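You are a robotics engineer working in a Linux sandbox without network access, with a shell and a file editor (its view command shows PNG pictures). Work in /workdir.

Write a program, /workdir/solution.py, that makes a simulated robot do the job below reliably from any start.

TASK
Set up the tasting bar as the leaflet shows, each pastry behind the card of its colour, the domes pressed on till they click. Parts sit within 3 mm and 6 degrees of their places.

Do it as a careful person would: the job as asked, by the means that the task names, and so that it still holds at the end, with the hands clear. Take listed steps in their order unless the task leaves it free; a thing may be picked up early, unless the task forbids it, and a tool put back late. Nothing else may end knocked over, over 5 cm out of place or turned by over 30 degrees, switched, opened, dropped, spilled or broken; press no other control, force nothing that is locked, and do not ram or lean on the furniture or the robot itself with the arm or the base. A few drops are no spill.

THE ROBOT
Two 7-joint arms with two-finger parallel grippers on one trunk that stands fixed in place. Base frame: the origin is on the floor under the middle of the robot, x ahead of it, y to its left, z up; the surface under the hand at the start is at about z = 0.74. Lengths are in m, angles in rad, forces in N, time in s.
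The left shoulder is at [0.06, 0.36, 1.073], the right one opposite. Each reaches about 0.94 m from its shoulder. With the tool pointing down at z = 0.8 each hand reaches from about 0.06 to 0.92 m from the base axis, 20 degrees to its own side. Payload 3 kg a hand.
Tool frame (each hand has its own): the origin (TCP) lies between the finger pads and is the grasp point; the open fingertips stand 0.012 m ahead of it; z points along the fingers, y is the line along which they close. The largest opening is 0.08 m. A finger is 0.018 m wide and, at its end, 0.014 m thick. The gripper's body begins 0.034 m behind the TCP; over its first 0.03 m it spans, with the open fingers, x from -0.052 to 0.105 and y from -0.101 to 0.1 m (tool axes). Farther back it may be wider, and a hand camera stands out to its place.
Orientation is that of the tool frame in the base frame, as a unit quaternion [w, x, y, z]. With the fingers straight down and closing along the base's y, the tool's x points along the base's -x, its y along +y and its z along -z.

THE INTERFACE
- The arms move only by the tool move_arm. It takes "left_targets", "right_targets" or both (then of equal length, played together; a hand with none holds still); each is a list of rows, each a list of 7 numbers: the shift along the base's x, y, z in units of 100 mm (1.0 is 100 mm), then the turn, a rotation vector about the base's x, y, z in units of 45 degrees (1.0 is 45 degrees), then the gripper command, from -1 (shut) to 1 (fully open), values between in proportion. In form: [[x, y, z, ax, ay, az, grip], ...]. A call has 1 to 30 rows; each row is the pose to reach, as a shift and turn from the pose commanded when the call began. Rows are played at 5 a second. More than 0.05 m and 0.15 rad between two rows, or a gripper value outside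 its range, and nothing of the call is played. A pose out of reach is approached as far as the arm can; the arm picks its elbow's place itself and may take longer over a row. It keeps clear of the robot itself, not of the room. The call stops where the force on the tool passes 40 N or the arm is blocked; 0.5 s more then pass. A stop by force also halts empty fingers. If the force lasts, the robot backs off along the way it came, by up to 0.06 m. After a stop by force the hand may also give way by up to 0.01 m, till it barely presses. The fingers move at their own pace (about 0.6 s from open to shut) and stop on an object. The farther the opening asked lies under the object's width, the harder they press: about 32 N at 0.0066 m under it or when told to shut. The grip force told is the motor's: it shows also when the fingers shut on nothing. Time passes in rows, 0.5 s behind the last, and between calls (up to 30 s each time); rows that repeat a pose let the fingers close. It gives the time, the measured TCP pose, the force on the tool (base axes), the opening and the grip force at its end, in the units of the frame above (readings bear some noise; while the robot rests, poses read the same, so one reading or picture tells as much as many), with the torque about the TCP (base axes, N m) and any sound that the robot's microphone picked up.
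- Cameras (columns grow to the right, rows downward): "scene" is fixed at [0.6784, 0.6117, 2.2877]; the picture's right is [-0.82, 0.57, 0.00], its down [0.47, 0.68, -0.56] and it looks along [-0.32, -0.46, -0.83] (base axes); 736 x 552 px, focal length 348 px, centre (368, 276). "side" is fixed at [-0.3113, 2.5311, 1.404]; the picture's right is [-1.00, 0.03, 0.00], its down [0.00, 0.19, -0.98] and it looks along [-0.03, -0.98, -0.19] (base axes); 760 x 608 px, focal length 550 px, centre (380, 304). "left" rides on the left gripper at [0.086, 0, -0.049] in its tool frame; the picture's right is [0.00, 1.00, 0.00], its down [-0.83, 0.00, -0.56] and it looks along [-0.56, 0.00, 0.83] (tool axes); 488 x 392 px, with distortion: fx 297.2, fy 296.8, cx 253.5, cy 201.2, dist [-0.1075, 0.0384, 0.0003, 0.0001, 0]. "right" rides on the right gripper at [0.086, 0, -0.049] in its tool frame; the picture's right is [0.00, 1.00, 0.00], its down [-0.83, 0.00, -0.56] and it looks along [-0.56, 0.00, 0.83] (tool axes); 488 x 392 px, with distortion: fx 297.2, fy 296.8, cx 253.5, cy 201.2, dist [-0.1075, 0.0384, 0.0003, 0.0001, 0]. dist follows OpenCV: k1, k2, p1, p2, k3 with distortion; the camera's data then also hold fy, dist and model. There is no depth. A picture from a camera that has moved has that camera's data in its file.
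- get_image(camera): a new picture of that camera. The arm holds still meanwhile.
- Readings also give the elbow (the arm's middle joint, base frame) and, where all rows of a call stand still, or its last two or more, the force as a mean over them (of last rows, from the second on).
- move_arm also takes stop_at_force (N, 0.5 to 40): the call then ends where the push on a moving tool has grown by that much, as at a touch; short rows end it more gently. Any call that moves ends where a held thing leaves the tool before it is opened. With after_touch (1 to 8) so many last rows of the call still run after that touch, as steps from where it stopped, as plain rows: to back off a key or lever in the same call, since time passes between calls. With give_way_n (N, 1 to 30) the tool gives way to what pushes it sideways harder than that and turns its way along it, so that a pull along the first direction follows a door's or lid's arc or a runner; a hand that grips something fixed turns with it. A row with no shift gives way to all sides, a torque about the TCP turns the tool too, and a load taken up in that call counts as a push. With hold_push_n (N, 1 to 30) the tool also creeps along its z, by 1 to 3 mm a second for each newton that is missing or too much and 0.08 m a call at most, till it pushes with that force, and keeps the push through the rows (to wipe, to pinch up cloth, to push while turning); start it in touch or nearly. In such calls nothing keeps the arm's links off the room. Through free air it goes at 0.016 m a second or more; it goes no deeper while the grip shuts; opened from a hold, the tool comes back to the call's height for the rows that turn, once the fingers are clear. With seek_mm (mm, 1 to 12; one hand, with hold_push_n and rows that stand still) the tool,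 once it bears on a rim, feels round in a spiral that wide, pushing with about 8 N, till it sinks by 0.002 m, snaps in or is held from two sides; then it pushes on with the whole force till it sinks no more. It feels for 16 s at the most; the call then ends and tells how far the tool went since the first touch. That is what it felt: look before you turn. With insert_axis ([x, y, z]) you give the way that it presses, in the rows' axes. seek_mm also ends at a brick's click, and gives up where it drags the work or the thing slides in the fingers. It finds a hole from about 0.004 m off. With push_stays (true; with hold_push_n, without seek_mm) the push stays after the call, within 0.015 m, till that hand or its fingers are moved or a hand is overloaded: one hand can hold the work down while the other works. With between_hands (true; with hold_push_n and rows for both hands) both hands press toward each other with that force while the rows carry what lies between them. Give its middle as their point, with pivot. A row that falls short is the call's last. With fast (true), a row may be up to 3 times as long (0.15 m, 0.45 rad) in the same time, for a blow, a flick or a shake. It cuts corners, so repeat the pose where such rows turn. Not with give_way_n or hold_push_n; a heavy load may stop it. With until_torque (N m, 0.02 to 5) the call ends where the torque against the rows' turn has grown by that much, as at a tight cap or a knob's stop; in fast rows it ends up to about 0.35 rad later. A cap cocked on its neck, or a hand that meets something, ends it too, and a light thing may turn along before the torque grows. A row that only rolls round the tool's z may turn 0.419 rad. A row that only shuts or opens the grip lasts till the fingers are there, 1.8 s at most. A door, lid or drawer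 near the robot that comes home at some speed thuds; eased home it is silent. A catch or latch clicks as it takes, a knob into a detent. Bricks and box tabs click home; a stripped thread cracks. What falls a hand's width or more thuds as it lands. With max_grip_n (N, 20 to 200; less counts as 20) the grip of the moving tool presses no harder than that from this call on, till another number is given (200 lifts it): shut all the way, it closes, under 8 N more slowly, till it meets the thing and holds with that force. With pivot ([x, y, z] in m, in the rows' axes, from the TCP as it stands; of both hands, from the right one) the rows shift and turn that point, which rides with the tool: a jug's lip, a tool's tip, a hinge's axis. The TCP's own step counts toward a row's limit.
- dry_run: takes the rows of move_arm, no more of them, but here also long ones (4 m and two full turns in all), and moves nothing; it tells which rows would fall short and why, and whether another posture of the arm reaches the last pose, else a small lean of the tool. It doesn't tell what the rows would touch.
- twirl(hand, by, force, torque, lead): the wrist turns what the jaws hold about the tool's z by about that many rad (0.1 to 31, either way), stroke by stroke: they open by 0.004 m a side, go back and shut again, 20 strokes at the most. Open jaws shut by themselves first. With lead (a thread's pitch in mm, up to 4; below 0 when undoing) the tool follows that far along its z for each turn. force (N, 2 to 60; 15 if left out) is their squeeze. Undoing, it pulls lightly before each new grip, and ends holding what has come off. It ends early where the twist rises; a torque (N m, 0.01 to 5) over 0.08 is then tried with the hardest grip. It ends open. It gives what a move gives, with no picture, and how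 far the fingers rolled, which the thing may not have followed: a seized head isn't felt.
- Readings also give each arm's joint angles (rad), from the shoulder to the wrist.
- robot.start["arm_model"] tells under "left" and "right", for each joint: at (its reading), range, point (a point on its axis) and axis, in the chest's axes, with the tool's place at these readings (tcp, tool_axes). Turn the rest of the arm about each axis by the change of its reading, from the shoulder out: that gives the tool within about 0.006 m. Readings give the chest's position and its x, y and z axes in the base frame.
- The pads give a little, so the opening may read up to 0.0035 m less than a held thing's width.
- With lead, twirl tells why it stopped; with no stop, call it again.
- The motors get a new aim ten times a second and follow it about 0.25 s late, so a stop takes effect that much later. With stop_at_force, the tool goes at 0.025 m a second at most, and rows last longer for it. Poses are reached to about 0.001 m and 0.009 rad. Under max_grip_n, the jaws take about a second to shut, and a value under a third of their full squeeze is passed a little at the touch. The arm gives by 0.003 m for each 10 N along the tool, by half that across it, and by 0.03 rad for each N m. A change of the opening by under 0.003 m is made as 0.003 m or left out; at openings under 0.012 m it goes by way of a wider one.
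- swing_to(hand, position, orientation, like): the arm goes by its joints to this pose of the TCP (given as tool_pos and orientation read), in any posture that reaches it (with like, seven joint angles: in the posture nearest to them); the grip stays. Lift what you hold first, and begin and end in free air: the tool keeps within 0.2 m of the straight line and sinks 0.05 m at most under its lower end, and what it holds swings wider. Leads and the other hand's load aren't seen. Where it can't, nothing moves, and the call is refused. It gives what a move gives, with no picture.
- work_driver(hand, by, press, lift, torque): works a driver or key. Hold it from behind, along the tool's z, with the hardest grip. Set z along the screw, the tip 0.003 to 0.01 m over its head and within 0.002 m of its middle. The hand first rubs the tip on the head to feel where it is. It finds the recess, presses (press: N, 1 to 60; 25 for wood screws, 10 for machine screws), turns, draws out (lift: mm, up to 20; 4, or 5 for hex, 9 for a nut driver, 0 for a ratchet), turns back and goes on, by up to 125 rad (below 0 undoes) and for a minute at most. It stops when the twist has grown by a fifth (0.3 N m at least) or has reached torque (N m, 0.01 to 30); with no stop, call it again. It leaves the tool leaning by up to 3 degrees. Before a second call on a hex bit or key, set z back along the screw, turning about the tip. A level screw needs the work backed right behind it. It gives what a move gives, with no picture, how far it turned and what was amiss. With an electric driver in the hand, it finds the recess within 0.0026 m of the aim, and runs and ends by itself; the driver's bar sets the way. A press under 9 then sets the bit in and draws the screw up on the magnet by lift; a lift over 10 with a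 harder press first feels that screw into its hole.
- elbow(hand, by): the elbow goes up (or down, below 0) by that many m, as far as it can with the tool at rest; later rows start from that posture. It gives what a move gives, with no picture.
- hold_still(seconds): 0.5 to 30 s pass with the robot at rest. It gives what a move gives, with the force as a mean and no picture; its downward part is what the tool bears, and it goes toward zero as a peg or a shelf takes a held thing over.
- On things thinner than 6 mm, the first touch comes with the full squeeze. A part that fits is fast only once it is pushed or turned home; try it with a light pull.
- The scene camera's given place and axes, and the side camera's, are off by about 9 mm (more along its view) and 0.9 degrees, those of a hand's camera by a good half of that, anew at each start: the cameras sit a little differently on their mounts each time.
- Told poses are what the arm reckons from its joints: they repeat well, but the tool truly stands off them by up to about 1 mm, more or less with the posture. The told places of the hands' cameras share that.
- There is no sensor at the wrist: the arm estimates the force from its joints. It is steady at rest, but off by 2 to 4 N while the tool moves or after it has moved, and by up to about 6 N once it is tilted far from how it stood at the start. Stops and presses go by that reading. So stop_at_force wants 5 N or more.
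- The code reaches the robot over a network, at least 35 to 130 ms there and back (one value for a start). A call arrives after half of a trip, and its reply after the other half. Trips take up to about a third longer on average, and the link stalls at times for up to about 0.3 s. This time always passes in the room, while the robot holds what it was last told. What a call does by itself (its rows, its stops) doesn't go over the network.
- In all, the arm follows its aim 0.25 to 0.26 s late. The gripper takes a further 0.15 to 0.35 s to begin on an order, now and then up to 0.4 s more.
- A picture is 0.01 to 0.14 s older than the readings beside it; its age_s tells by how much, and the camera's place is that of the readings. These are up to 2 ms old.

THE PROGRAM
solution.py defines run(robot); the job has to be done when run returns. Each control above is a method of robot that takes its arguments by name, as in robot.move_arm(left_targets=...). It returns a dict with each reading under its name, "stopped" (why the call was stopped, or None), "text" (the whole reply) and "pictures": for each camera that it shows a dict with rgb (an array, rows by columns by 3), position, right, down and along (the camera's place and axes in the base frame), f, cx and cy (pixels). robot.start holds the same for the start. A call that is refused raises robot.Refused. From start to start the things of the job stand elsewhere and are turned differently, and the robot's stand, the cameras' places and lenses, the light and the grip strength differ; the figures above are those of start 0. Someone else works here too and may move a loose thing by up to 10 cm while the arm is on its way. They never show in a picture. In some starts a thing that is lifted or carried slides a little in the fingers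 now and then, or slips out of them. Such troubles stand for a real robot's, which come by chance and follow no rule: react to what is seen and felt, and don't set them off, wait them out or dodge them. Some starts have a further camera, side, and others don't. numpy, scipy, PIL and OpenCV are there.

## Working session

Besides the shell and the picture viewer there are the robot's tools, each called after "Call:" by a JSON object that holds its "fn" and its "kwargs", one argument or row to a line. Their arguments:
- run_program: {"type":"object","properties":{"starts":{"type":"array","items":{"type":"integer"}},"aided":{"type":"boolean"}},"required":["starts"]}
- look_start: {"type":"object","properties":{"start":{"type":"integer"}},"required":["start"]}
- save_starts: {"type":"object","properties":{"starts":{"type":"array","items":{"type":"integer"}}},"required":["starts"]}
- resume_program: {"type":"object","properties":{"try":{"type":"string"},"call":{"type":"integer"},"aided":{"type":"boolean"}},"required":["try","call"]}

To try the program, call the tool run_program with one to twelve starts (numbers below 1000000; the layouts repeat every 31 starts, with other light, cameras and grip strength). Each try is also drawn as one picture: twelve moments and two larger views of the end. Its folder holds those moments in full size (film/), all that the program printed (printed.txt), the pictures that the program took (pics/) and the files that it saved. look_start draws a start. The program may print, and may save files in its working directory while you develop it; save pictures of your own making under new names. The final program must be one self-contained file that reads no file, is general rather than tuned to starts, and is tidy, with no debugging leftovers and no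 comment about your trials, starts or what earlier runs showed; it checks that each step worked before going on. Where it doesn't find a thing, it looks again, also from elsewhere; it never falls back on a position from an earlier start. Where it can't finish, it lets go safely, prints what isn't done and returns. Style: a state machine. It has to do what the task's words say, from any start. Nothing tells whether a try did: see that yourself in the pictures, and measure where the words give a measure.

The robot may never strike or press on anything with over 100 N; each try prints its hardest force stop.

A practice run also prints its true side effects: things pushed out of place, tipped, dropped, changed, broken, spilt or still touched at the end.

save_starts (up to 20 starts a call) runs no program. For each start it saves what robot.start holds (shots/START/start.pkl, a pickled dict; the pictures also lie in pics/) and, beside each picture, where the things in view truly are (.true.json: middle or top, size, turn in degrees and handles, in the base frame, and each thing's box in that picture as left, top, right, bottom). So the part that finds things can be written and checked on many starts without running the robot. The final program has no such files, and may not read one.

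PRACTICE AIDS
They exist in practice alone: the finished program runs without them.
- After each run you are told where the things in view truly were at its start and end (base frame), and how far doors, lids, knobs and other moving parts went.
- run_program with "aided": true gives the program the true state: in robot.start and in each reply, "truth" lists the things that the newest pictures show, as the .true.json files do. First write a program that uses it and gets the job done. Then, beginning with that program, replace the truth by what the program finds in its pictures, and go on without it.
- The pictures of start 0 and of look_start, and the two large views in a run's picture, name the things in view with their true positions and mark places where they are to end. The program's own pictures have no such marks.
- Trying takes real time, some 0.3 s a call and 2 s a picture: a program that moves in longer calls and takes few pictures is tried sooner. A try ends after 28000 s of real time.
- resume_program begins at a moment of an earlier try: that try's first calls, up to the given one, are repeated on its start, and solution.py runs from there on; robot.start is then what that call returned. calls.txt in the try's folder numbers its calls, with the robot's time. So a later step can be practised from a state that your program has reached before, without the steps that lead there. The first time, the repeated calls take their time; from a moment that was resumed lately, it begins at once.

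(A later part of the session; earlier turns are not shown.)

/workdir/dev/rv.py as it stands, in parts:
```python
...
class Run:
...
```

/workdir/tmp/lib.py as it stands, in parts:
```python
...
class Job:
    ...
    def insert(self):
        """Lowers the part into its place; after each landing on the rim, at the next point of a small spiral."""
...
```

Call:
{"fn": "run_program", "kwargs": {
  "starts": [100,105,106,114,117,56],
  "aided": true
}}

```text
start 100: the program ran to its end; ended at 1597 s after 1054 calls; force stops 0; side effects: none; picture: runs/051_start100/film.png
truly, at the start (base frame, m): tasting board middle [0.633, 0.052, 0.755], turned -89.0 degrees; sample cup middle [0.357, 0.306, 0.75], turned 157.0 degrees; green bakpia pastry middle [0.836, 0.26, 0.756], turned 63.0 degrees; green flavour card middle [0.771, -0.127, 0.768], turned -87.0 degrees; sample cup middle [0.584, 0.373, 0.75], turned 119.0 degrees; yellow bakpia pastry middle [0.891, 0.367, 0.756], turned 63.0 degrees; yellow flavour card middle [0.779, -0.287, 0.768], turned -87.0 degrees; sample cup middle [0.45, 0.043, 0.75], turned 164.0 degrees; purple bakpia pastry middle [0.809, 0.207, 0.756], turned 63.0 degrees; purple flavour card middle [0.767, -0.047, 0.768], turned -87.0 degrees; sample cup middle [0.404, 0.216, 0.75], turned 26.0 degrees; brown bakpia pastry middle [0.863, 0.314, 0.756], turned 63.0 degrees; brown flavour card middle [0.775, -0.207, 0.768], turned -87.0 degrees; sign rod middle [0.748, 0.11, 0.813], turned 95.0 degrees; sign rod middle [0.754, 0.04, 0.813], turned 95.0 degrees; tasting sign middle [0.515, 0.016, 0.762], turned -91.0 degrees
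truly, at the end (base frame, m): tasting board middle [0.633, 0.052, 0.755], turned -89.0 degrees; sample cup middle [0.636, -0.036, 0.772], turned 148.0 degrees; green bakpia pastry middle [0.631, 0.198, 0.779], turned 63.0 degrees; green flavour card middle [0.578, 0.197, 0.776], turned -89.0 degrees; sample cup middle [0.63, 0.198, 0.772], turned 119.0 degrees; yellow bakpia pastry middle [0.633, 0.121, 0.779], turned 62.0 degrees; yellow flavour card middle [0.58, 0.118, 0.776], turned -89.0 degrees; sample cup middle [0.634, 0.041, 0.772], turned 167.0 degrees; purple bakpia pastry middle [0.636, 0.042, 0.779], turned 62.0 degrees; purple flavour card middle [0.581, 0.041, 0.776], turned -89.0 degrees; sample cup middle [0.632, 0.12, 0.772], turned 25.0 degrees; brown bakpia pastry middle [0.635, -0.037, 0.779], turned 63.0 degrees; brown flavour card middle [0.583, -0.037, 0.776], turned -89.0 degrees; sign rod middle [0.686, 0.153, 0.819], turned 97.0 degrees; sign rod middle [0.69, -0.046, 0.819], turned 106.0 degrees; tasting sign middle [0.507, 0.027, 0.749], turned -79.0 degrees
dome: TEST DROP
yellow card: TEST DROP
yellow card: missed by the fingers
yellow card: missed by the fingers
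toothpick pot: TEST DROP
sign: TEST DROP
Not done: sign

start 105: the program ran to its end; ended at 2034 s after 1305 calls; force stops 0; side effects: none; picture: runs/051_start105/film.png
truly, at the start (base frame, m): tasting board middle [0.667, 0.075, 0.755], turned -94.0 degrees; sample cup middle [0.592, 0.366, 0.75], turned -141.0 degrees; green bakpia pastry middle [0.829, 0.347, 0.756], turned 83.0 degrees; green flavour card middle [0.846, -0.109, 0.768], turned -90.0 degrees; sample cup middle [0.42, 0.468, 0.75], turned -18.0 degrees; yellow bakpia pastry middle [0.844, 0.466, 0.756], turned 83.0 degrees; yellow flavour card middle [0.847, -0.269, 0.768], turned -90.0 degrees; sample cup middle [0.593, 0.467, 0.75], turned 57.0 degrees; purple bakpia pastry middle [0.822, 0.287, 0.756], turned 83.0 degrees; purple flavour card middle [0.846, -0.029, 0.768], turned -90.0 degrees; sample cup middle [0.693, 0.462, 0.75], turned -97.0 degrees; brown bakpia pastry middle [0.837, 0.406, 0.756], turned 83.0 degrees; brown flavour card middle [0.846, -0.189, 0.768], turned -90.0 degrees; sign rod middle [0.84, 0.18, 0.813], turned 74.0 degrees; sign rod middle [0.822, 0.113, 0.813], turned 74.0 degrees; tasting sign middle [0.555, 0.1, 0.762], turned -90.0 degrees
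truly, at the end (base frame, m): tasting board middle [0.667, 0.075, 0.755], turned -94.0 degrees; sample cup middle [0.678, 0.221, 0.772], turned -146.0 degrees; green bakpia pastry middle [0.679, 0.221, 0.779], turned 79.0 degrees; green flavour card middle [0.624, 0.224, 0.776], turned 86.0 degrees; sample cup middle [0.662, -0.013, 0.772], turned -22.0 degrees; yellow bakpia pastry middle [0.673, 0.143, 0.779], turned 81.0 degrees; yellow flavour card middle [0.62, 0.145, 0.776], turned -94.0 degrees; sample cup middle [0.668, 0.065, 0.772], turned 53.0 degrees; purple bakpia pastry middle [0.668, 0.065, 0.779], turned 81.0 degrees; purple flavour card middle [0.615, 0.068, 0.776], turned -94.0 degrees; sample cup middle [0.672, 0.143, 0.772], turned -101.0 degrees; brown bakpia pastry middle [0.661, -0.012, 0.779], turned 81.0 degrees; brown flavour card middle [0.609, -0.01, 0.776], turned -94.0 degrees; sign rod middle [0.716, -0.028, 0.819], turned 71.0 degrees; sign rod middle [0.729, 0.172, 0.819], turned 71.0 degrees; tasting sign middle [0.488, 0.658, 0.749], turned -100.0 degrees
green card: TEST DROP
purple card: TEST DROP
toothpick pot: not between the fingers
toothpick pot: slipped out
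sign: slipped out
toothpick pot: TEST DROP
sign: slipped out
sign: not between the fingers
sign: did not stay where it was set down
sign: slipped out
Not done: sign

start 106: the program ran to its end; ended at 2955 s after 1901 calls; force stops 1, the hardest at 40 N; side effects: none; picture: runs/051_start106/film.png
truly, at the start (base frame, m): tasting board middle [0.647, -0.165, 0.755], turned -89.0 degrees; sample cup middle [0.819, 0.275, 0.75], turned -35.0 degrees; green bakpia pastry middle [0.802, 0.058, 0.756], turned 92.0 degrees; green flavour card middle [0.783, -0.39, 0.768], turned -92.0 degrees; sample cup middle [0.689, 0.155, 0.75], turned -3.0 degrees; yellow bakpia pastry middle [0.797, 0.178, 0.756], turned 92.0 degrees; yellow flavour card middle [0.776, -0.55, 0.768], turned -92.0 degrees; sample cup middle [0.551, 0.119, 0.75], turned -28.0 degrees; purple bakpia pastry middle [0.805, -0.002, 0.756], turned 92.0 degrees; purple flavour card middle [0.786, -0.311, 0.768], turned -92.0 degrees; sample cup middle [0.523, 0.295, 0.75], turned -179.0 degrees; brown bakpia pastry middle [0.8, 0.118, 0.756], turned 92.0 degrees; brown flavour card middle [0.779, -0.47, 0.768], turned -92.0 degrees; sign rod middle [0.798, -0.1, 0.813], turned 88.0 degrees; sign rod middle [0.795, -0.17, 0.813], turned 88.0 degrees; tasting sign middle [0.36, -0.169, 0.762], turned 25.0 degrees
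truly, at the end (base frame, m): tasting board middle [0.647, -0.165, 0.755], turned -89.0 degrees; sample cup middle [0.647, -0.175, 0.772], turned -30.0 degrees; green bakpia pastry middle [0.646, -0.019, 0.779], turned 94.0 degrees; green flavour card middle [0.593, -0.02, 0.776], turned -89.0 degrees; sample cup middle [0.647, -0.098, 0.772], turned -10.0 degrees; yellow bakpia pastry middle [0.646, -0.098, 0.779], turned 93.0 degrees; yellow flavour card middle [0.594, -0.099, 0.776], turned -89.0 degrees; sample cup middle [0.646, -0.019, 0.772], turned -27.0 degrees; purple bakpia pastry middle [0.647, -0.176, 0.779], turned 95.0 degrees; purple flavour card middle [0.596, -0.176, 0.776], turned 91.0 degrees; sample cup middle [0.649, -0.253, 0.772], turned -178.0 degrees; brown bakpia pastry middle [0.648, -0.253, 0.779], turned 86.0 degrees; brown flavour card middle [0.615, -0.326, 0.771], turned -90.0 degrees; sign rod middle [0.701, -0.064, 0.819], turned 91.0 degrees; sign rod middle [0.703, -0.264, 0.819], turned 89.0 degrees; tasting sign middle [0.437, 0.036, 0.749], turned -85.0 degrees
cup: TEST DROP
cup: the hand met something on its way down
cup: not where it was
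yellow pastry: TEST DROP
purple card: TEST DROP
purple card: slipped out
brown card: TEST DROP
toothpick pot: TEST DROP
toothpick pot: did not stay where it was set down
toothpick pot: not where it was
toothpick pot: not where it was
toothpick pot: is not in its place
rod: TEST DROP
sign: TEST DROP
sign: not between the fingers
sign: not where it was
Not done: brown card
Not done: toothpick pot
Not done: sign

start 114: the program ran to its end; ended at 3428 s after 2051 calls; force stops 0; side effects: none; picture: runs/051_start114/film.png
truly, at the start (base frame, m): tasting board middle [0.695, 0.012, 0.755], turned -91.0 degrees; sample cup middle [0.482, 0.107, 0.75], turned -39.0 degrees; green bakpia pastry middle [0.854, 0.276, 0.756], turned 91.0 degrees; green flavour card middle [0.83, -0.14, 0.768], turned -90.0 degrees; sample cup middle [0.648, 0.377, 0.75], turned -144.0 degrees; yellow bakpia pastry middle [0.852, 0.396, 0.756], turned 91.0 degrees; yellow flavour card middle [0.83, -0.3, 0.768], turned -90.0 degrees; sample cup middle [0.463, 0.277, 0.75], turned -171.0 degrees; purple bakpia pastry middle [0.855, 0.216, 0.756], turned 91.0 degrees; purple flavour card middle [0.83, -0.06, 0.768], turned -90.0 degrees; sample cup middle [0.644, 0.529, 0.75], turned -73.0 degrees; brown bakpia pastry middle [0.853, 0.336, 0.756], turned 91.0 degrees; brown flavour card middle [0.83, -0.22, 0.768], turned -90.0 degrees; sign rod middle [0.866, 0.124, 0.813], turned 83.0 degrees; sign rod middle [0.857, 0.054, 0.813], turned 83.0 degrees; tasting sign middle [0.562, 0.241, 0.762], turned -90.0 degrees
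truly, at the end (base frame, m): tasting board middle [0.695, 0.012, 0.755], turned -91.0 degrees; sample cup middle [0.697, 0.079, 0.772], turned -40.0 degrees; green bakpia pastry middle [0.701, 0.156, 0.779], turned 89.0 degrees; green flavour card middle [0.645, 0.158, 0.776], turned -91.0 degrees; sample cup middle [0.698, 0.156, 0.772], turned -146.0 degrees; yellow bakpia pastry middle [0.698, 0.078, 0.779], turned 88.0 degrees; yellow flavour card middle [0.644, 0.08, 0.776], turned -91.0 degrees; sample cup middle [0.695, 0.002, 0.772], turned -173.0 degrees; purple bakpia pastry middle [0.694, 0.001, 0.779], turned 94.0 degrees; purple flavour card middle [0.643, 0.002, 0.776], turned -91.0 degrees; sample cup middle [0.694, -0.078, 0.772], turned -73.0 degrees; brown bakpia pastry middle [0.694, -0.077, 0.779], turned 90.0 degrees; brown flavour card middle [0.64, -0.075, 0.776], turned -91.0 degrees; sign rod middle [0.85, 0.123, 0.829], turned 84.0 degrees; sign rod middle [0.843, 0.061, 0.829], turned 84.0 degrees; tasting sign middle [0.562, 0.241, 0.762], turned -90.0 degrees
purple pastry: TEST DROP
purple pastry: not where it was
dome: TEST DROP
brown card: TEST DROP
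yellow card: TEST DROP
toothpick pot: not where it was
toothpick pot: TEST DROP
rod: TEST DROP
rod: the hand met something on its way down
rod: the hand met something on its way down
rod: TEST DROP
rod: the hand met something on its way down
rod: the hand met something on its way down
rod: the hand met something on its way down
rod: not where it was
rod: the hand met something on its way down
rod: not where it was
rod: the hand met something on its way down
rod: the hand met something on its way down
rod: not between the fingers
Not done: rod
Not done: rod
Not done: sign

start 117: the program ran to its end; ended at 3492 s after 2195 calls; force stops 0; side effects: none; picture: runs/051_start117/film.png
truly, at the start (base frame, m): tasting board middle [0.609, 0.014, 0.755], turned -91.0 degrees; sample cup middle [0.42, -0.026, 0.75], turned 36.0 degrees; green bakpia pastry middle [0.8, 0.247, 0.756], turned 75.0 degrees; green flavour card middle [0.738, -0.183, 0.768], turned -94.0 degrees; sample cup middle [0.51, 0.311, 0.75], turned 146.0 degrees; yellow bakpia pastry middle [0.83, 0.363, 0.756], turned 75.0 degrees; yellow flavour card middle [0.727, -0.343, 0.768], turned -94.0 degrees; sample cup middle [0.613, 0.281, 0.75], turned 170.0 degrees; purple bakpia pastry middle [0.784, 0.189, 0.756], turned 75.0 degrees; purple flavour card middle [0.743, -0.103, 0.768], turned -94.0 degrees; sample cup middle [0.563, 0.487, 0.75], turned -150.0 degrees; brown bakpia pastry middle [0.815, 0.305, 0.756], turned 75.0 degrees; brown flavour card middle [0.733, -0.263, 0.768], turned -94.0 degrees; sign rod middle [0.804, -0.002, 0.813], turned 93.0 degrees; sign rod middle [0.807, -0.072, 0.813], turned 93.0 degrees; tasting sign middle [0.5, 0.017,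 0.762], turned -90.0 degrees
truly, at the end (base frame, m): tasting board middle [0.609, 0.014, 0.755], turned -91.0 degrees; sample cup middle [0.608, 0.002, 0.772], turned 32.0 degrees; green bakpia pastry middle [0.613, 0.159, 0.779], turned 73.0 degrees; green flavour card middle [0.56, 0.16, 0.776], turned -91.0 degrees; sample cup middle [0.611, 0.081, 0.772], turned 146.0 degrees; yellow bakpia pastry middle [0.612, 0.081, 0.779], turned 73.0 degrees; yellow flavour card middle [0.558, 0.082, 0.776], turned -91.0 degrees; sample cup middle [0.613, 0.159, 0.772], turned 168.0 degrees; purple bakpia pastry middle [0.609, 0.002, 0.779], turned 73.0 degrees; purple flavour card middle [0.558, 0.004, 0.776], turned -91.0 degrees; sample cup middle [0.608, -0.075, 0.772], turned -151.0 degrees; brown bakpia pastry middle [0.608, -0.074, 0.779], turned 73.0 degrees; brown flavour card middle [0.556, -0.074, 0.776], turned 89.0 degrees; sign rod middle [0.662, -0.088, 0.819], turned 103.0 degrees; sign rod middle [0.692, -0.174, 0.748], turned -20.0 degrees; tasting sign middle [0.5, 0.017, 0.762], turned -90.0 degrees
cup: TEST DROP
cup: TEST DROP
dome: TEST DROP
dome: did not stay where it was set down
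dome: did not stay where it was set down
dome: the pastry has shifted
green card: TEST DROP
brown card: TEST DROP
purple card: TEST DROP
toothpick pot: TEST DROP
rod: TEST DROP
rod: the hand met something on its way down
rod: the hand met something on its way down
rod: TEST DROP
rod: did not stay where it was set down
rod: did not stay where it was set down
rod: not where it was
rod: not where it was
rod: not where it was
rod: not where it was
rod: not where it was
rod: not where it was
Not done: rod
Not done: sign

start 56: the program ran to its end; ended at 3057 s after 1956 calls; force stops 1, the hardest at 45 N; side effects: none; picture: runs/051_start56/film.png
truly, at the start (base frame, m): tasting board middle [0.629, -0.015, 0.755], turned -88.0 degrees; sample cup middle [0.475, 0.126, 0.75], turned 66.0 degrees; green bakpia pastry middle [0.799, 0.189, 0.756], turned 90.0 degrees; green flavour card middle [0.778, -0.229, 0.768], turned -89.0 degrees; sample cup middle [0.689, 0.275, 0.75], turned 147.0 degrees; yellow bakpia pastry middle [0.8, 0.309, 0.756], turned 90.0 degrees; yellow flavour card middle [0.782, -0.389, 0.768], turned -89.0 degrees; sample cup middle [0.855, 0.01, 0.75], turned 41.0 degrees; purple bakpia pastry middle [0.799, 0.129, 0.756], turned 90.0 degrees; purple flavour card middle [0.776, -0.149, 0.768], turned -89.0 degrees; sample cup middle [0.63, 0.389, 0.75], turned -29.0 degrees; brown bakpia pastry middle [0.8, 0.249, 0.756], turned 90.0 degrees; brown flavour card middle [0.78, -0.309, 0.768], turned -89.0 degrees; sign rod middle [0.779, 0.016, 0.813], turned 83.0 degrees; sign rod middle [0.77, -0.053, 0.813], turned 83.0 degrees; tasting sign middle [0.434, -0.141, 0.762], turned 107.0 degrees
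truly, at the end (base frame, m): tasting board middle [0.629, -0.015, 0.755], turned -88.0 degrees; sample cup middle [0.623, 0.131, 0.772], turned 68.0 degrees; green bakpia pastry middle [0.623, 0.13, 0.779], turned 99.0 degrees; green flavour card middle [0.572, 0.127, 0.776], turned -88.0 degrees; sample cup middle [0.629, -0.025, 0.772], turned 151.0 degrees; yellow bakpia pastry middle [0.627, 0.054, 0.779], turned 91.0 degrees; yellow flavour card middle [0.575, 0.05, 0.776], turned -88.0 degrees; sample cup middle [0.633, -0.104, 0.772], turned 51.0 degrees; purple bakpia pastry middle [0.629, -0.026, 0.779], turned 78.0 degrees; purple flavour card middle [0.578, -0.028, 0.776], turned 92.0 degrees; sample cup middle [0.627, 0.052, 0.772], turned -28.0 degrees; brown bakpia pastry middle [0.634, -0.104, 0.779], turned 78.0 degrees; brown flavour card middle [0.581, -0.106, 0.776], turned -88.0 degrees; sign rod middle [0.68, 0.088, 0.82], turned 84.0 degrees; sign rod middle [0.688, -0.113, 0.82], turned 81.0 degrees; tasting sign middle [0.684, -0.012, 0.893], turned -87.0 degrees
cup: TEST DROP
cup: TEST DROP
green pastry: TEST DROP
brown pastry: TEST DROP
green card: slipped out
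brown card: TEST DROP
purple card: TEST DROP
toothpick pot: TEST DROP
toothpick pot: did not stay where it was set down
toothpick pot: slipped out
sign: TEST DROP
sign: not where it was
sign: not where it was
sign: slipped out
sign: slipped out
```

```bash
cd /workdir; ls; ls runs | tail -20; wc -l dev/src/*
```

```text
__pycache__
dev
pics
runs
shots
solution.py
start0
tmp
048_start57
049_start100
049_start101
049_start103
049_start104
049_start105
049_start106
049_start112
049_start114
049_start117
049_start120
049_start122
049_start123
050_start123
051_start100
051_start105
051_start106
051_start114
051_start117
051_start56
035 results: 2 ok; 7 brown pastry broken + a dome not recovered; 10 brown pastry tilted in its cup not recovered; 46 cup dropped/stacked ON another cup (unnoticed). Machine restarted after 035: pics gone
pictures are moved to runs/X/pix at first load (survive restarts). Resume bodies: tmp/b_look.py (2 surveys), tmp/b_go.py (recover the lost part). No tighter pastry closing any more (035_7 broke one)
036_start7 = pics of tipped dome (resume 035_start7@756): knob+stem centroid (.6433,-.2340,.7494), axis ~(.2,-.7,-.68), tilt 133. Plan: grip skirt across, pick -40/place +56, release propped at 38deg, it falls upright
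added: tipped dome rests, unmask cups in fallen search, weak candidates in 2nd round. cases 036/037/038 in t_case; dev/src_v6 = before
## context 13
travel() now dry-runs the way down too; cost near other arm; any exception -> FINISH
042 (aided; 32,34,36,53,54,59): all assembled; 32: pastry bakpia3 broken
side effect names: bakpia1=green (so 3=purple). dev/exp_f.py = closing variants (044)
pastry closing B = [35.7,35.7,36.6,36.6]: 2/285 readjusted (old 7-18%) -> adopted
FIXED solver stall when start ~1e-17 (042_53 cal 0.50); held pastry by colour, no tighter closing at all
   105 dev/src/00_head.py
    33 dev/src/02_parts.py
   163 dev/src/05_arm.py
   124 dev/src/10_view.py
   164 dev/src/15_edges.py
   113 dev/src/20_board.py
    43 dev/src/22_leaflet.py
   436 dev/src/25_looks.py
   361 dev/src/30_scene.py
   123 dev/src/35_reach.py
   167 dev/src/40_plan.py
   430 dev/src/50_job.py
  2262 total
```

```bash
cd /workdir; cat dev/rv.py | head -120; cat tmp/fn.sh; cat dev/build.sh
```

```text
"Replay helpers for v2 logs: R=Run(name); R.view(n) = View of the get_image call n; R.scene(n) = scene as known before call n; R.state(n)"
import sys; sys.path.insert(0,'/workdir/dev')
from runs import *
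G=lib(); globals().update(G)
class Run:
    def __init__(s,run):
        s.run=run; s.d=f'/workdir/runs/{run}'; s.L={}; s.rd={}; s.file={}; rd=None; keep(s.d)
        fs=iter(sorted([f for f in glob.glob(s.d+'/pix/*.png') if not os.path.basename(f).startswith('000')],key=lambda f:int(os.path.basename(f).split('_')[0])))
        for n,name,kw,r in log(run,False):
            if 'left_tool_pos' in r: rd=r
            s.L[n]=(name,kw,r); s.rd[n]=rd
            if name=='get_image': s.file[n]=next(fs,None)
        s.S=[]
        with open(s.d+'/scenes.pkl','rb') as f:
            while True:
                try: s.S.append(pickle.load(f))
                except EOFError: break
        if os.path.exists(s.d+'/parent.pkl'):
            P=pickle.load(open(s.d+'/parent.pkl','rb')); s.S=[dict(P['first'],n0=-2,n1=-1),dict(P['x'],n0=-1,n1=0)]+s.S
            s.L[0][2].setdefault('arm_model',P['arm_model']); s.L[0][2].setdefault('chest position',P['chest'])
        s.cams={}
        for h,c in s.S[-1]['cams'].items():
            cam=Camera.__new__(Camera); cam.seat=Frame(*c[0]); cam.correction=c[1]; cam.table_tint=c[2]; s.cams[h]=cam
    def view(s,n):
        name,kw,r=s.L[n]; h=kw['camera']; p=dict(r['pictures'][h]); p['rgb']=cv2.imread(s.file[n])[:,:,::-1].copy()
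        return View(p,s.cams[h],s.rd[n][h+'_grip_width'])
    def state(s,n): return next(x for x in s.S if x['n0']<n<=x['n1'])
    def before(s,n): return s.S[max(0,s.S.index(s.state(n))-1)] if False else s.S[max(0,[i for i,x in enumerate(s.S) if x['n0']<n<=x['n1']][0]-1)]
    def scene(s,n,after=False):
        x=s.state(n) if after else s.before(n); sc=Scene(); F=lambda f:f and Frame(*f); sc.board=F(x['board']); sc.leaflet=F(x['leaflet'])
        for y in (s.S[0],x):
            for p,(f,k) in zip(sc.parts,y['parts']): p.frame=F(f); p.offset=np.zeros(3); p.seat=None if k is None else sc.seats[k]; p.is_askew=bool(p.frame and p.frame.tilt>LEVEL)
            sc.note_holders()
        sc.trodden=[np.array(f[0]) for f,k in s.S[0]['parts'] if f]; return sc
    def looks(s,state=None,kind=None):
        names=[p.name for p in Scene().parts]
        return [n for n in s.file if n<=s.S[-1]['n1'] and (state is None or s.state(n)['state'] in state) and (kind is None or s.state(n)['part'] is not None and names[s.state(n)['part']] in kind)]
    def truth(s,n,name): return [t for t in s.L[n][2].get('truth',[]) if name in t['name']]
def show(ims,cols,scale=1.0,labels=None): sheet(ims,'/workdir/tmp/a.png',cols,scale,labels or ['']*len(ims))
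class FakeArm(Arm):
    pose=None
def fake_arms(R):
    class Rb: start=R.L[0][2]
    link=Link(Rb); arms=[FakeArm(link,'left'),FakeArm(link,'right')]
    for a in arms: a.pose=a.park
    return arms
def tell(pl): return pl and '%s cost %.0f grip(%.0f,%.0f) pick %s place %s tilt %.0f'%(pl.arm.name,pl.cost,pl.hold.grip.yaw/DEG,pl.hold.grip.shift*1e3,np.round(np.r_[pl.pick[:3],pl.pick[3:]/DEG],2),np.round(np.r_[pl.place[:3],pl.place[3:]/DEG],2),pl.seat.frame.tilt/DEG)
def why(sc,arms,part):
    "per hold: best hand gap / finger gap / ease at the pick"
    for h in holds(part,part.rests_near(part.frame)):
        for a in arms:
            st=pick_stances(a,part,h,sc.solids(but=part))
            if st: print(' pick ok',a.name,'grip',round(h.grip.yaw/DEG),h.grip.shift,np.round(st[0].pose[3:]/DEG),round(st[0].cost,1))
mkinj () 
{ 
    ( echo;
    echo "SEED=$1; KINDS=$2; DROP=$3";
    cat dev/exp_inject.py ) > tmp/exp.py;
    dev/build.sh tmp/exp.py
}
#!/bin/bash
# build.sh [experiment.py] : src + experiment + logger ; build.sh final : src only
cd /workdir
if [ "$1" = final ]; then cat dev/src/*.py > solution.py; else cat dev/src/*.py $1 dev/logger.py > solution.py; fi
python3 -m py_compile solution.py
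```

```bash
cd /workdir; cat > tmp/l.py <<'E'
import sys; sys.path.insert(0,'/workdir/dev')
from rv import *
for r in sys.argv[1:]:
    R=Run(r); print(r,len(R.file),sum(f is not None for f in R.file.values()))
E
python3 tmp/l.py 051_start100 051_start105 051_start106 051_start114 051_start117 051_start56; df -h /workdir | tail -1
```

```text
051_start100 252 252
051_start105 320 320
051_start106 471 471
051_start114 487 487
051_start117 548 548
051_start56 481 481
/dev/vda        252G  4.3G   77G   6% /
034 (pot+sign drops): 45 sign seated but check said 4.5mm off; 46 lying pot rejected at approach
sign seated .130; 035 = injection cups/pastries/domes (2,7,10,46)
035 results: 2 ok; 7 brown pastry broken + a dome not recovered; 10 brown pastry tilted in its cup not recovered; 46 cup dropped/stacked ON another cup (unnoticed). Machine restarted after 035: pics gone
```

```bash
cd /workdir; cat dev/src/00_head.py dev/src/02_parts.py dev/src/05_arm.py
```

```text
"""Sets up the tasting bar: cups, pastries, domes, cards, toothpick pot, rods and sign, in the leaflet's order.

The hand cameras are calibrated on the finger pads and the board. Parts are spotted by colour and measured by
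fitting their outlines; a planner picks the hand, the grip and a clear path; a state machine does and checks each step.
"""
import copy
import itertools
import math
from collections import Counter, namedtuple
from enum import Enum, auto

import cv2
import numpy as np
from scipy.optimize import least_squares
from scipy.spatial.transform import Rotation

DEG = math.pi / 180
UP = np.array([0.0, 0.0, 1.0])
TOOL_DOWN = np.diag([-1.0, 1.0, -1.0])


# ---------------------------------------------------------------- geometry (metres, radians)

def unit(v):
    v = np.asarray(v, float)
    return v / np.maximum(np.linalg.norm(v, axis=-1, keepdims=True), 1e-12)


def wrap(angle, period=2 * math.pi):
    return (angle + period / 2) % period - period / 2


def turn(rotation_vector):
    return cv2.Rodrigues(np.array(rotation_vector, float))[0]


def corners(x, y, z):
    return np.array(list(itertools.product(x, y, z)), float)


class Frame:
    """A place and three axes. Calling it takes points from its own axes to those it is given in."""

    def __init__(self, origin, axes=np.eye(3)):
        self.origin, self.axes = np.array(origin, float), axes

    def __call__(self, points):
        return np.asarray(points, float) @ self.axes.T + self.origin

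    def __matmul__(self, other):
        return Frame(self(other.origin), self.axes @ other.axes)

    def local(self, points):
        return (np.asarray(points, float) - self.origin) @ self.axes

    def inverse(self):
        return Frame(-self.origin @ self.axes, self.axes.T)

    def moved(self, change):
        """This frame after a shift and a turn (six numbers) in its own axes."""
        return self @ Frame(change[:3], turn(change[3:]))

    @property
    def yaw(self):
        return math.atan2(self.axes[1, 0], self.axes[0, 0])

    @property
    def tilt(self):
        return math.acos(np.clip(self.axes[2, 2], -1, 1))


def upright(place, yaw=0.0):
    return Frame(place, turn(yaw * UP))


def like(frame, other):
    """The frame, or the one turned half round its z, whichever points more like the other."""
    return frame if frame.axes[:, 0] @ other.axes[:, 0] >= 0 else frame.moved((0, 0, 0, 0, 0, math.pi))


def apart(a, b):
    """The distance of two places as seen from above."""
    return math.hypot(a[0] - b[0], a[1] - b[1])


def pose_at(point, yaw, pitch=0.0, roll=0.0):
    """A tool pose. Yaw counts whole turns; pitch leans the tool about its closing axis, camera side up."""
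    return np.array([point[0], point[1], point[2], yaw, pitch, roll], float)


def tool_axes(poses):
    return Rotation.from_euler('ZYX', np.asarray(poses)[..., 3:]).as_matrix() @ TOOL_DOWN


def tool_frame(pose):
    return Frame(pose[:3], tool_axes(pose))


def tool_pose(frame, near_yaw):
    yaw, pitch, roll = Rotation.from_matrix(frame.axes @ TOOL_DOWN).as_euler('ZYX')
    return pose_at(frame.origin, near_yaw + wrap(yaw - near_yaw), pitch, roll)


def raised(poses, by):
    return poses + np.array([0, 0, by, 0, 0, 0])


# ---------------------------------------------------------------- the table and the board

TABLE_Z = 0.74
WORK_X, WORK_Y = (0.22, 1.02), (-0.74, 0.78)

# The board's x runs from left to right as its front shows it, its y from the front to the back.
BOARD_HALF, BOARD_TOP = (0.2, 0.0725), 0.03
WELL_X, WELL_Y = (-0.145, -0.067, 0.011, 0.089), -0.0005
SLOT_Y = -0.0525
POT_WELL_X = 0.165
HOLE_X, HOLE_Y = (-0.1, 0.1), 0.0545
FLAVOURS = ('green', 'yellow', 'purple', 'brown')       # from left to right, as the leaflet shows them


class Solid:
    """An upright box with rounded corners in its frame; without half widths it is a cylinder."""

    def __init__(self, frame, half, radius, low, high):
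        self.frame, self.half, self.radius, self.low, self.high = frame, half, radius, low, high
        angle = np.arange(12) * math.pi / 6
        ring = radius * np.c_[np.cos(angle), np.sin(angle), 0 * angle]
        box = corners({-half[0], half[0]}, {-half[1], half[1]}, (low, high))
        self.hull = frame((box[:, None] + ring).reshape(-1, 3))
        self.bounds = self.hull.min(axis=0), self.hull.max(axis=0)

    def distance(self, points):
        p = self.frame.local(points)
        x, y = np.abs(p[..., 0]) - self.half[0], np.abs(p[..., 1]) - self.half[1]
        side = np.hypot(np.maximum(x, 0), np.maximum(y, 0)) + np.minimum(np.maximum(x, y), 0) - self.radius
        end = np.maximum(self.low - p[..., 2], p[..., 2] - self.high)
        return np.hypot(np.maximum(side, 0), np.maximum(end, 0)) + np.minimum(np.maximum(side, end), 0)


# ---------------------------------------------------------------- the arms

ROWS_A_SECOND, MOST_ROWS = 5, 30
FULL_OPENING = 0.08
PLAIN_POSTURE = [-0.32, -0.4, 0.0, 2.3, 0.0, 1.45, -0.32]


class Link:
    """The connection to the robot; keeps the newest readings and the sounds heard."""

    def __init__(self, robot):
        self.robot, self.readings, self.sounds = robot, robot.start, []

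    def call(self, control, **arguments):
        reply = getattr(self.robot, control)(**arguments)
        if 'left_tool_pos' in reply:
            self.readings = reply
        if reply.get('heard'):
            self.sounds.append(str(reply['heard']))
        return reply


class Arm:
    """One arm with its gripper and its hand camera."""

    def __init__(self, link, name):
        self.link, self.name = link, name
        self.side = 1.0 if name == 'left' else -1.0
        start = link.robot.start
        model = start['arm_model'][name]
        self.shoulder = np.array(start['chest position']) + model['point'][0]
        self.yaw_range = model['range'][6]
        self.yaw, self.asked_opening, self.camera = 0.0, FULL_OPENING, None
        self.park = pose_at((0.42, 0.48 * self.side, 1.12), 0.0, 15 * DEG)

    def read(self, what):
        return np.array(self.link.readings[f'{self.name}_{what}'], float)

    @property
    def tool(self):
        return Frame(self.read('tool_pos'), Rotation.from_quat(np.roll(self.read('orientation'), -1)).as_matrix())

    @property
    def pose(self):
        return tool_pose(self.tool, self.yaw)

    @property
    def opening(self):
        return float(self.read('grip_width'))

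    @property
    def is_shut(self):
        return self.opening < 0.0015

    @property
    def push(self):
        """The upward force on the tool."""
        return float(self.read('ft_force')[2])

    @property
    def squeeze(self):
        return float(self.read('grasp_force'))

    @property
    def twist(self):
        """The roll of the upper arm, which creeps away from zero as the hand goes round the table."""
        return abs(self.read('joint angles')[2])

    def swing_home(self):
        """Goes by the joints to the parking pose, in the arm's plain posture."""
        x, y, z, w = Rotation.from_matrix(tool_axes(self.park)).as_quat()
        try:
            self.link.call('swing_to', hand=self.name, position=self.park[:3].tolist(), orientation=[w, x, y, z], like=PLAIN_POSTURE)
            self.yaw = self.park[3]
        except self.link.robot.Refused as refusal:
            print('The arm could not be parked:', refusal)

    def rows(self, shifts, turns, openings=None):
        openings = np.full(len(shifts), self.asked_opening) if openings is None else np.array(openings)
        grips = np.clip(2 * openings / FULL_OPENING - 1, -1, 1)
        return {f'{self.name}_targets': np.c_[shifts * 10, turns / (45 * DEG), grips].tolist()}

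    def rows_to(self, poses):
        tool = self.tool
        turns = Rotation.from_matrix(tool_axes(poses) @ tool.axes.T).as_rotvec()
        past_half_turn = np.abs(turns[:, 2] - (poses[:, 3] - self.pose[3])) > math.pi
        turns[past_half_turn] -= 2 * math.pi * unit(turns[past_half_turn])
        return self.rows(poses[:, :3] - tool.origin, turns)

    def play(self, poses, **options):
        """Plays these poses, one a row. Returns whether the arm got through them all."""
        calls = max(len(poses) / MOST_ROWS, np.ptp(np.array(poses)[:, 3]) / (130 * DEG))
        for part in np.array_split(np.array(poses), math.ceil(calls)):
            reply = self.link.call('move_arm', **self.rows_to(part), **options)
            self.yaw = min(part[:, 3], key=lambda yaw: abs(wrap(yaw - self.pose[3])))
            if reply['stopped'] or 'out of reach' in reply['text']:
                return False
        return True

    def move(self, *waypoints, speed=0.18):
        """Goes through the waypoints in straight lines and comes to rest. Returns whether it got there."""
        poses = spaced([self.pose, *waypoints], speed / ROWS_A_SECOND, 0.125)
        return self.play(poses + [poses[-1]])

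    def rise(self, by, speed=0.1):
        return self.move(raised(self.pose, by), speed=speed)

    def lower(self, goal, force, step=0.004):
        """Goes down to the goal until it is there or touches something; returns the height left.

        The force is estimated and may jump in free air, so a touch counts when it repeats at the same height.
        """
        last_stop = math.inf
        while True:
            height = self.pose[2] - goal[2]
            heights = np.linspace(height, 0, max(1, math.ceil(height / step)) + 1)[1:]
            arrived = self.play([raised(goal, z) for z in heights], stop_at_force=force)
            height = self.pose[2] - goal[2]
            if arrived or height < 0.0012 or height > last_stop - 0.001 or self.is_shut:
                return height
            last_stop, goal = height, raised(self.pose, -height)

    def nudge(self, shift, **options):
        """Shifts the commanded pose, also while the tool presses on something."""
        shifts = np.outer([0.5, 1, 1], shift)
        return self.link.call('move_arm', **self.rows(shifts, 0 * shifts), **options)

    def set_opening(self, opening, **options):
        self.asked_opening = opening
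        self.nudge(np.zeros(3), **options)

    def cradle(self, openings, sink):
        """Takes the fingers through these openings, one a row, while the tool sinks a little."""
        shifts = np.outer(np.minimum(np.arange(1, len(openings) + 1) / 2, 1), -sink * UP)
        self.asked_opening = openings[-1]
        self.link.call('move_arm', **self.rows(shifts, 0 * shifts, openings))

    def can_follow(self, waypoints):
        """Asks the robot whether the arm can go through these waypoints from where it is."""
        poses = [a + (b - a) * t for a, b in itertools.pairwise([self.pose, *waypoints])
                 for t in np.linspace(0, 1, math.ceil(abs(b[3] - a[3]) / (45 * DEG) + 1e-9) + 1)[1:]]
        try:
            return 'fall short' not in self.link.call('dry_run', **self.rows_to(np.array(poses)))['text']
        except self.link.robot.Refused:
            return False

    def look(self):
        picture = self.link.call('get_image', camera=self.name)['pictures'][self.name]
        self.camera = self.camera or Camera(picture, self.tool)
        return View(picture, self.camera, self.opening)


def spaced(waypoints, shift_step, turn_step):
    """Poses along the waypoints, at most one step apart, with a soft start and stop on each leg."""
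    poses = []
    for a, b in itertools.pairwise(waypoints):
        steps = max(np.linalg.norm(b[:3] - a[:3]) / shift_step, np.linalg.norm(b[3:] - a[3:]) / turn_step)
        weights = np.ones(1) if steps < 0.5 else np.r_[0.5, np.ones(math.ceil(steps - 1 + 1e-9)), 0.5]
        if steps > 0.01 or not poses:
            poses += [a + (b - a) * t for t in np.cumsum(weights) / weights.sum()]
    return poses
```

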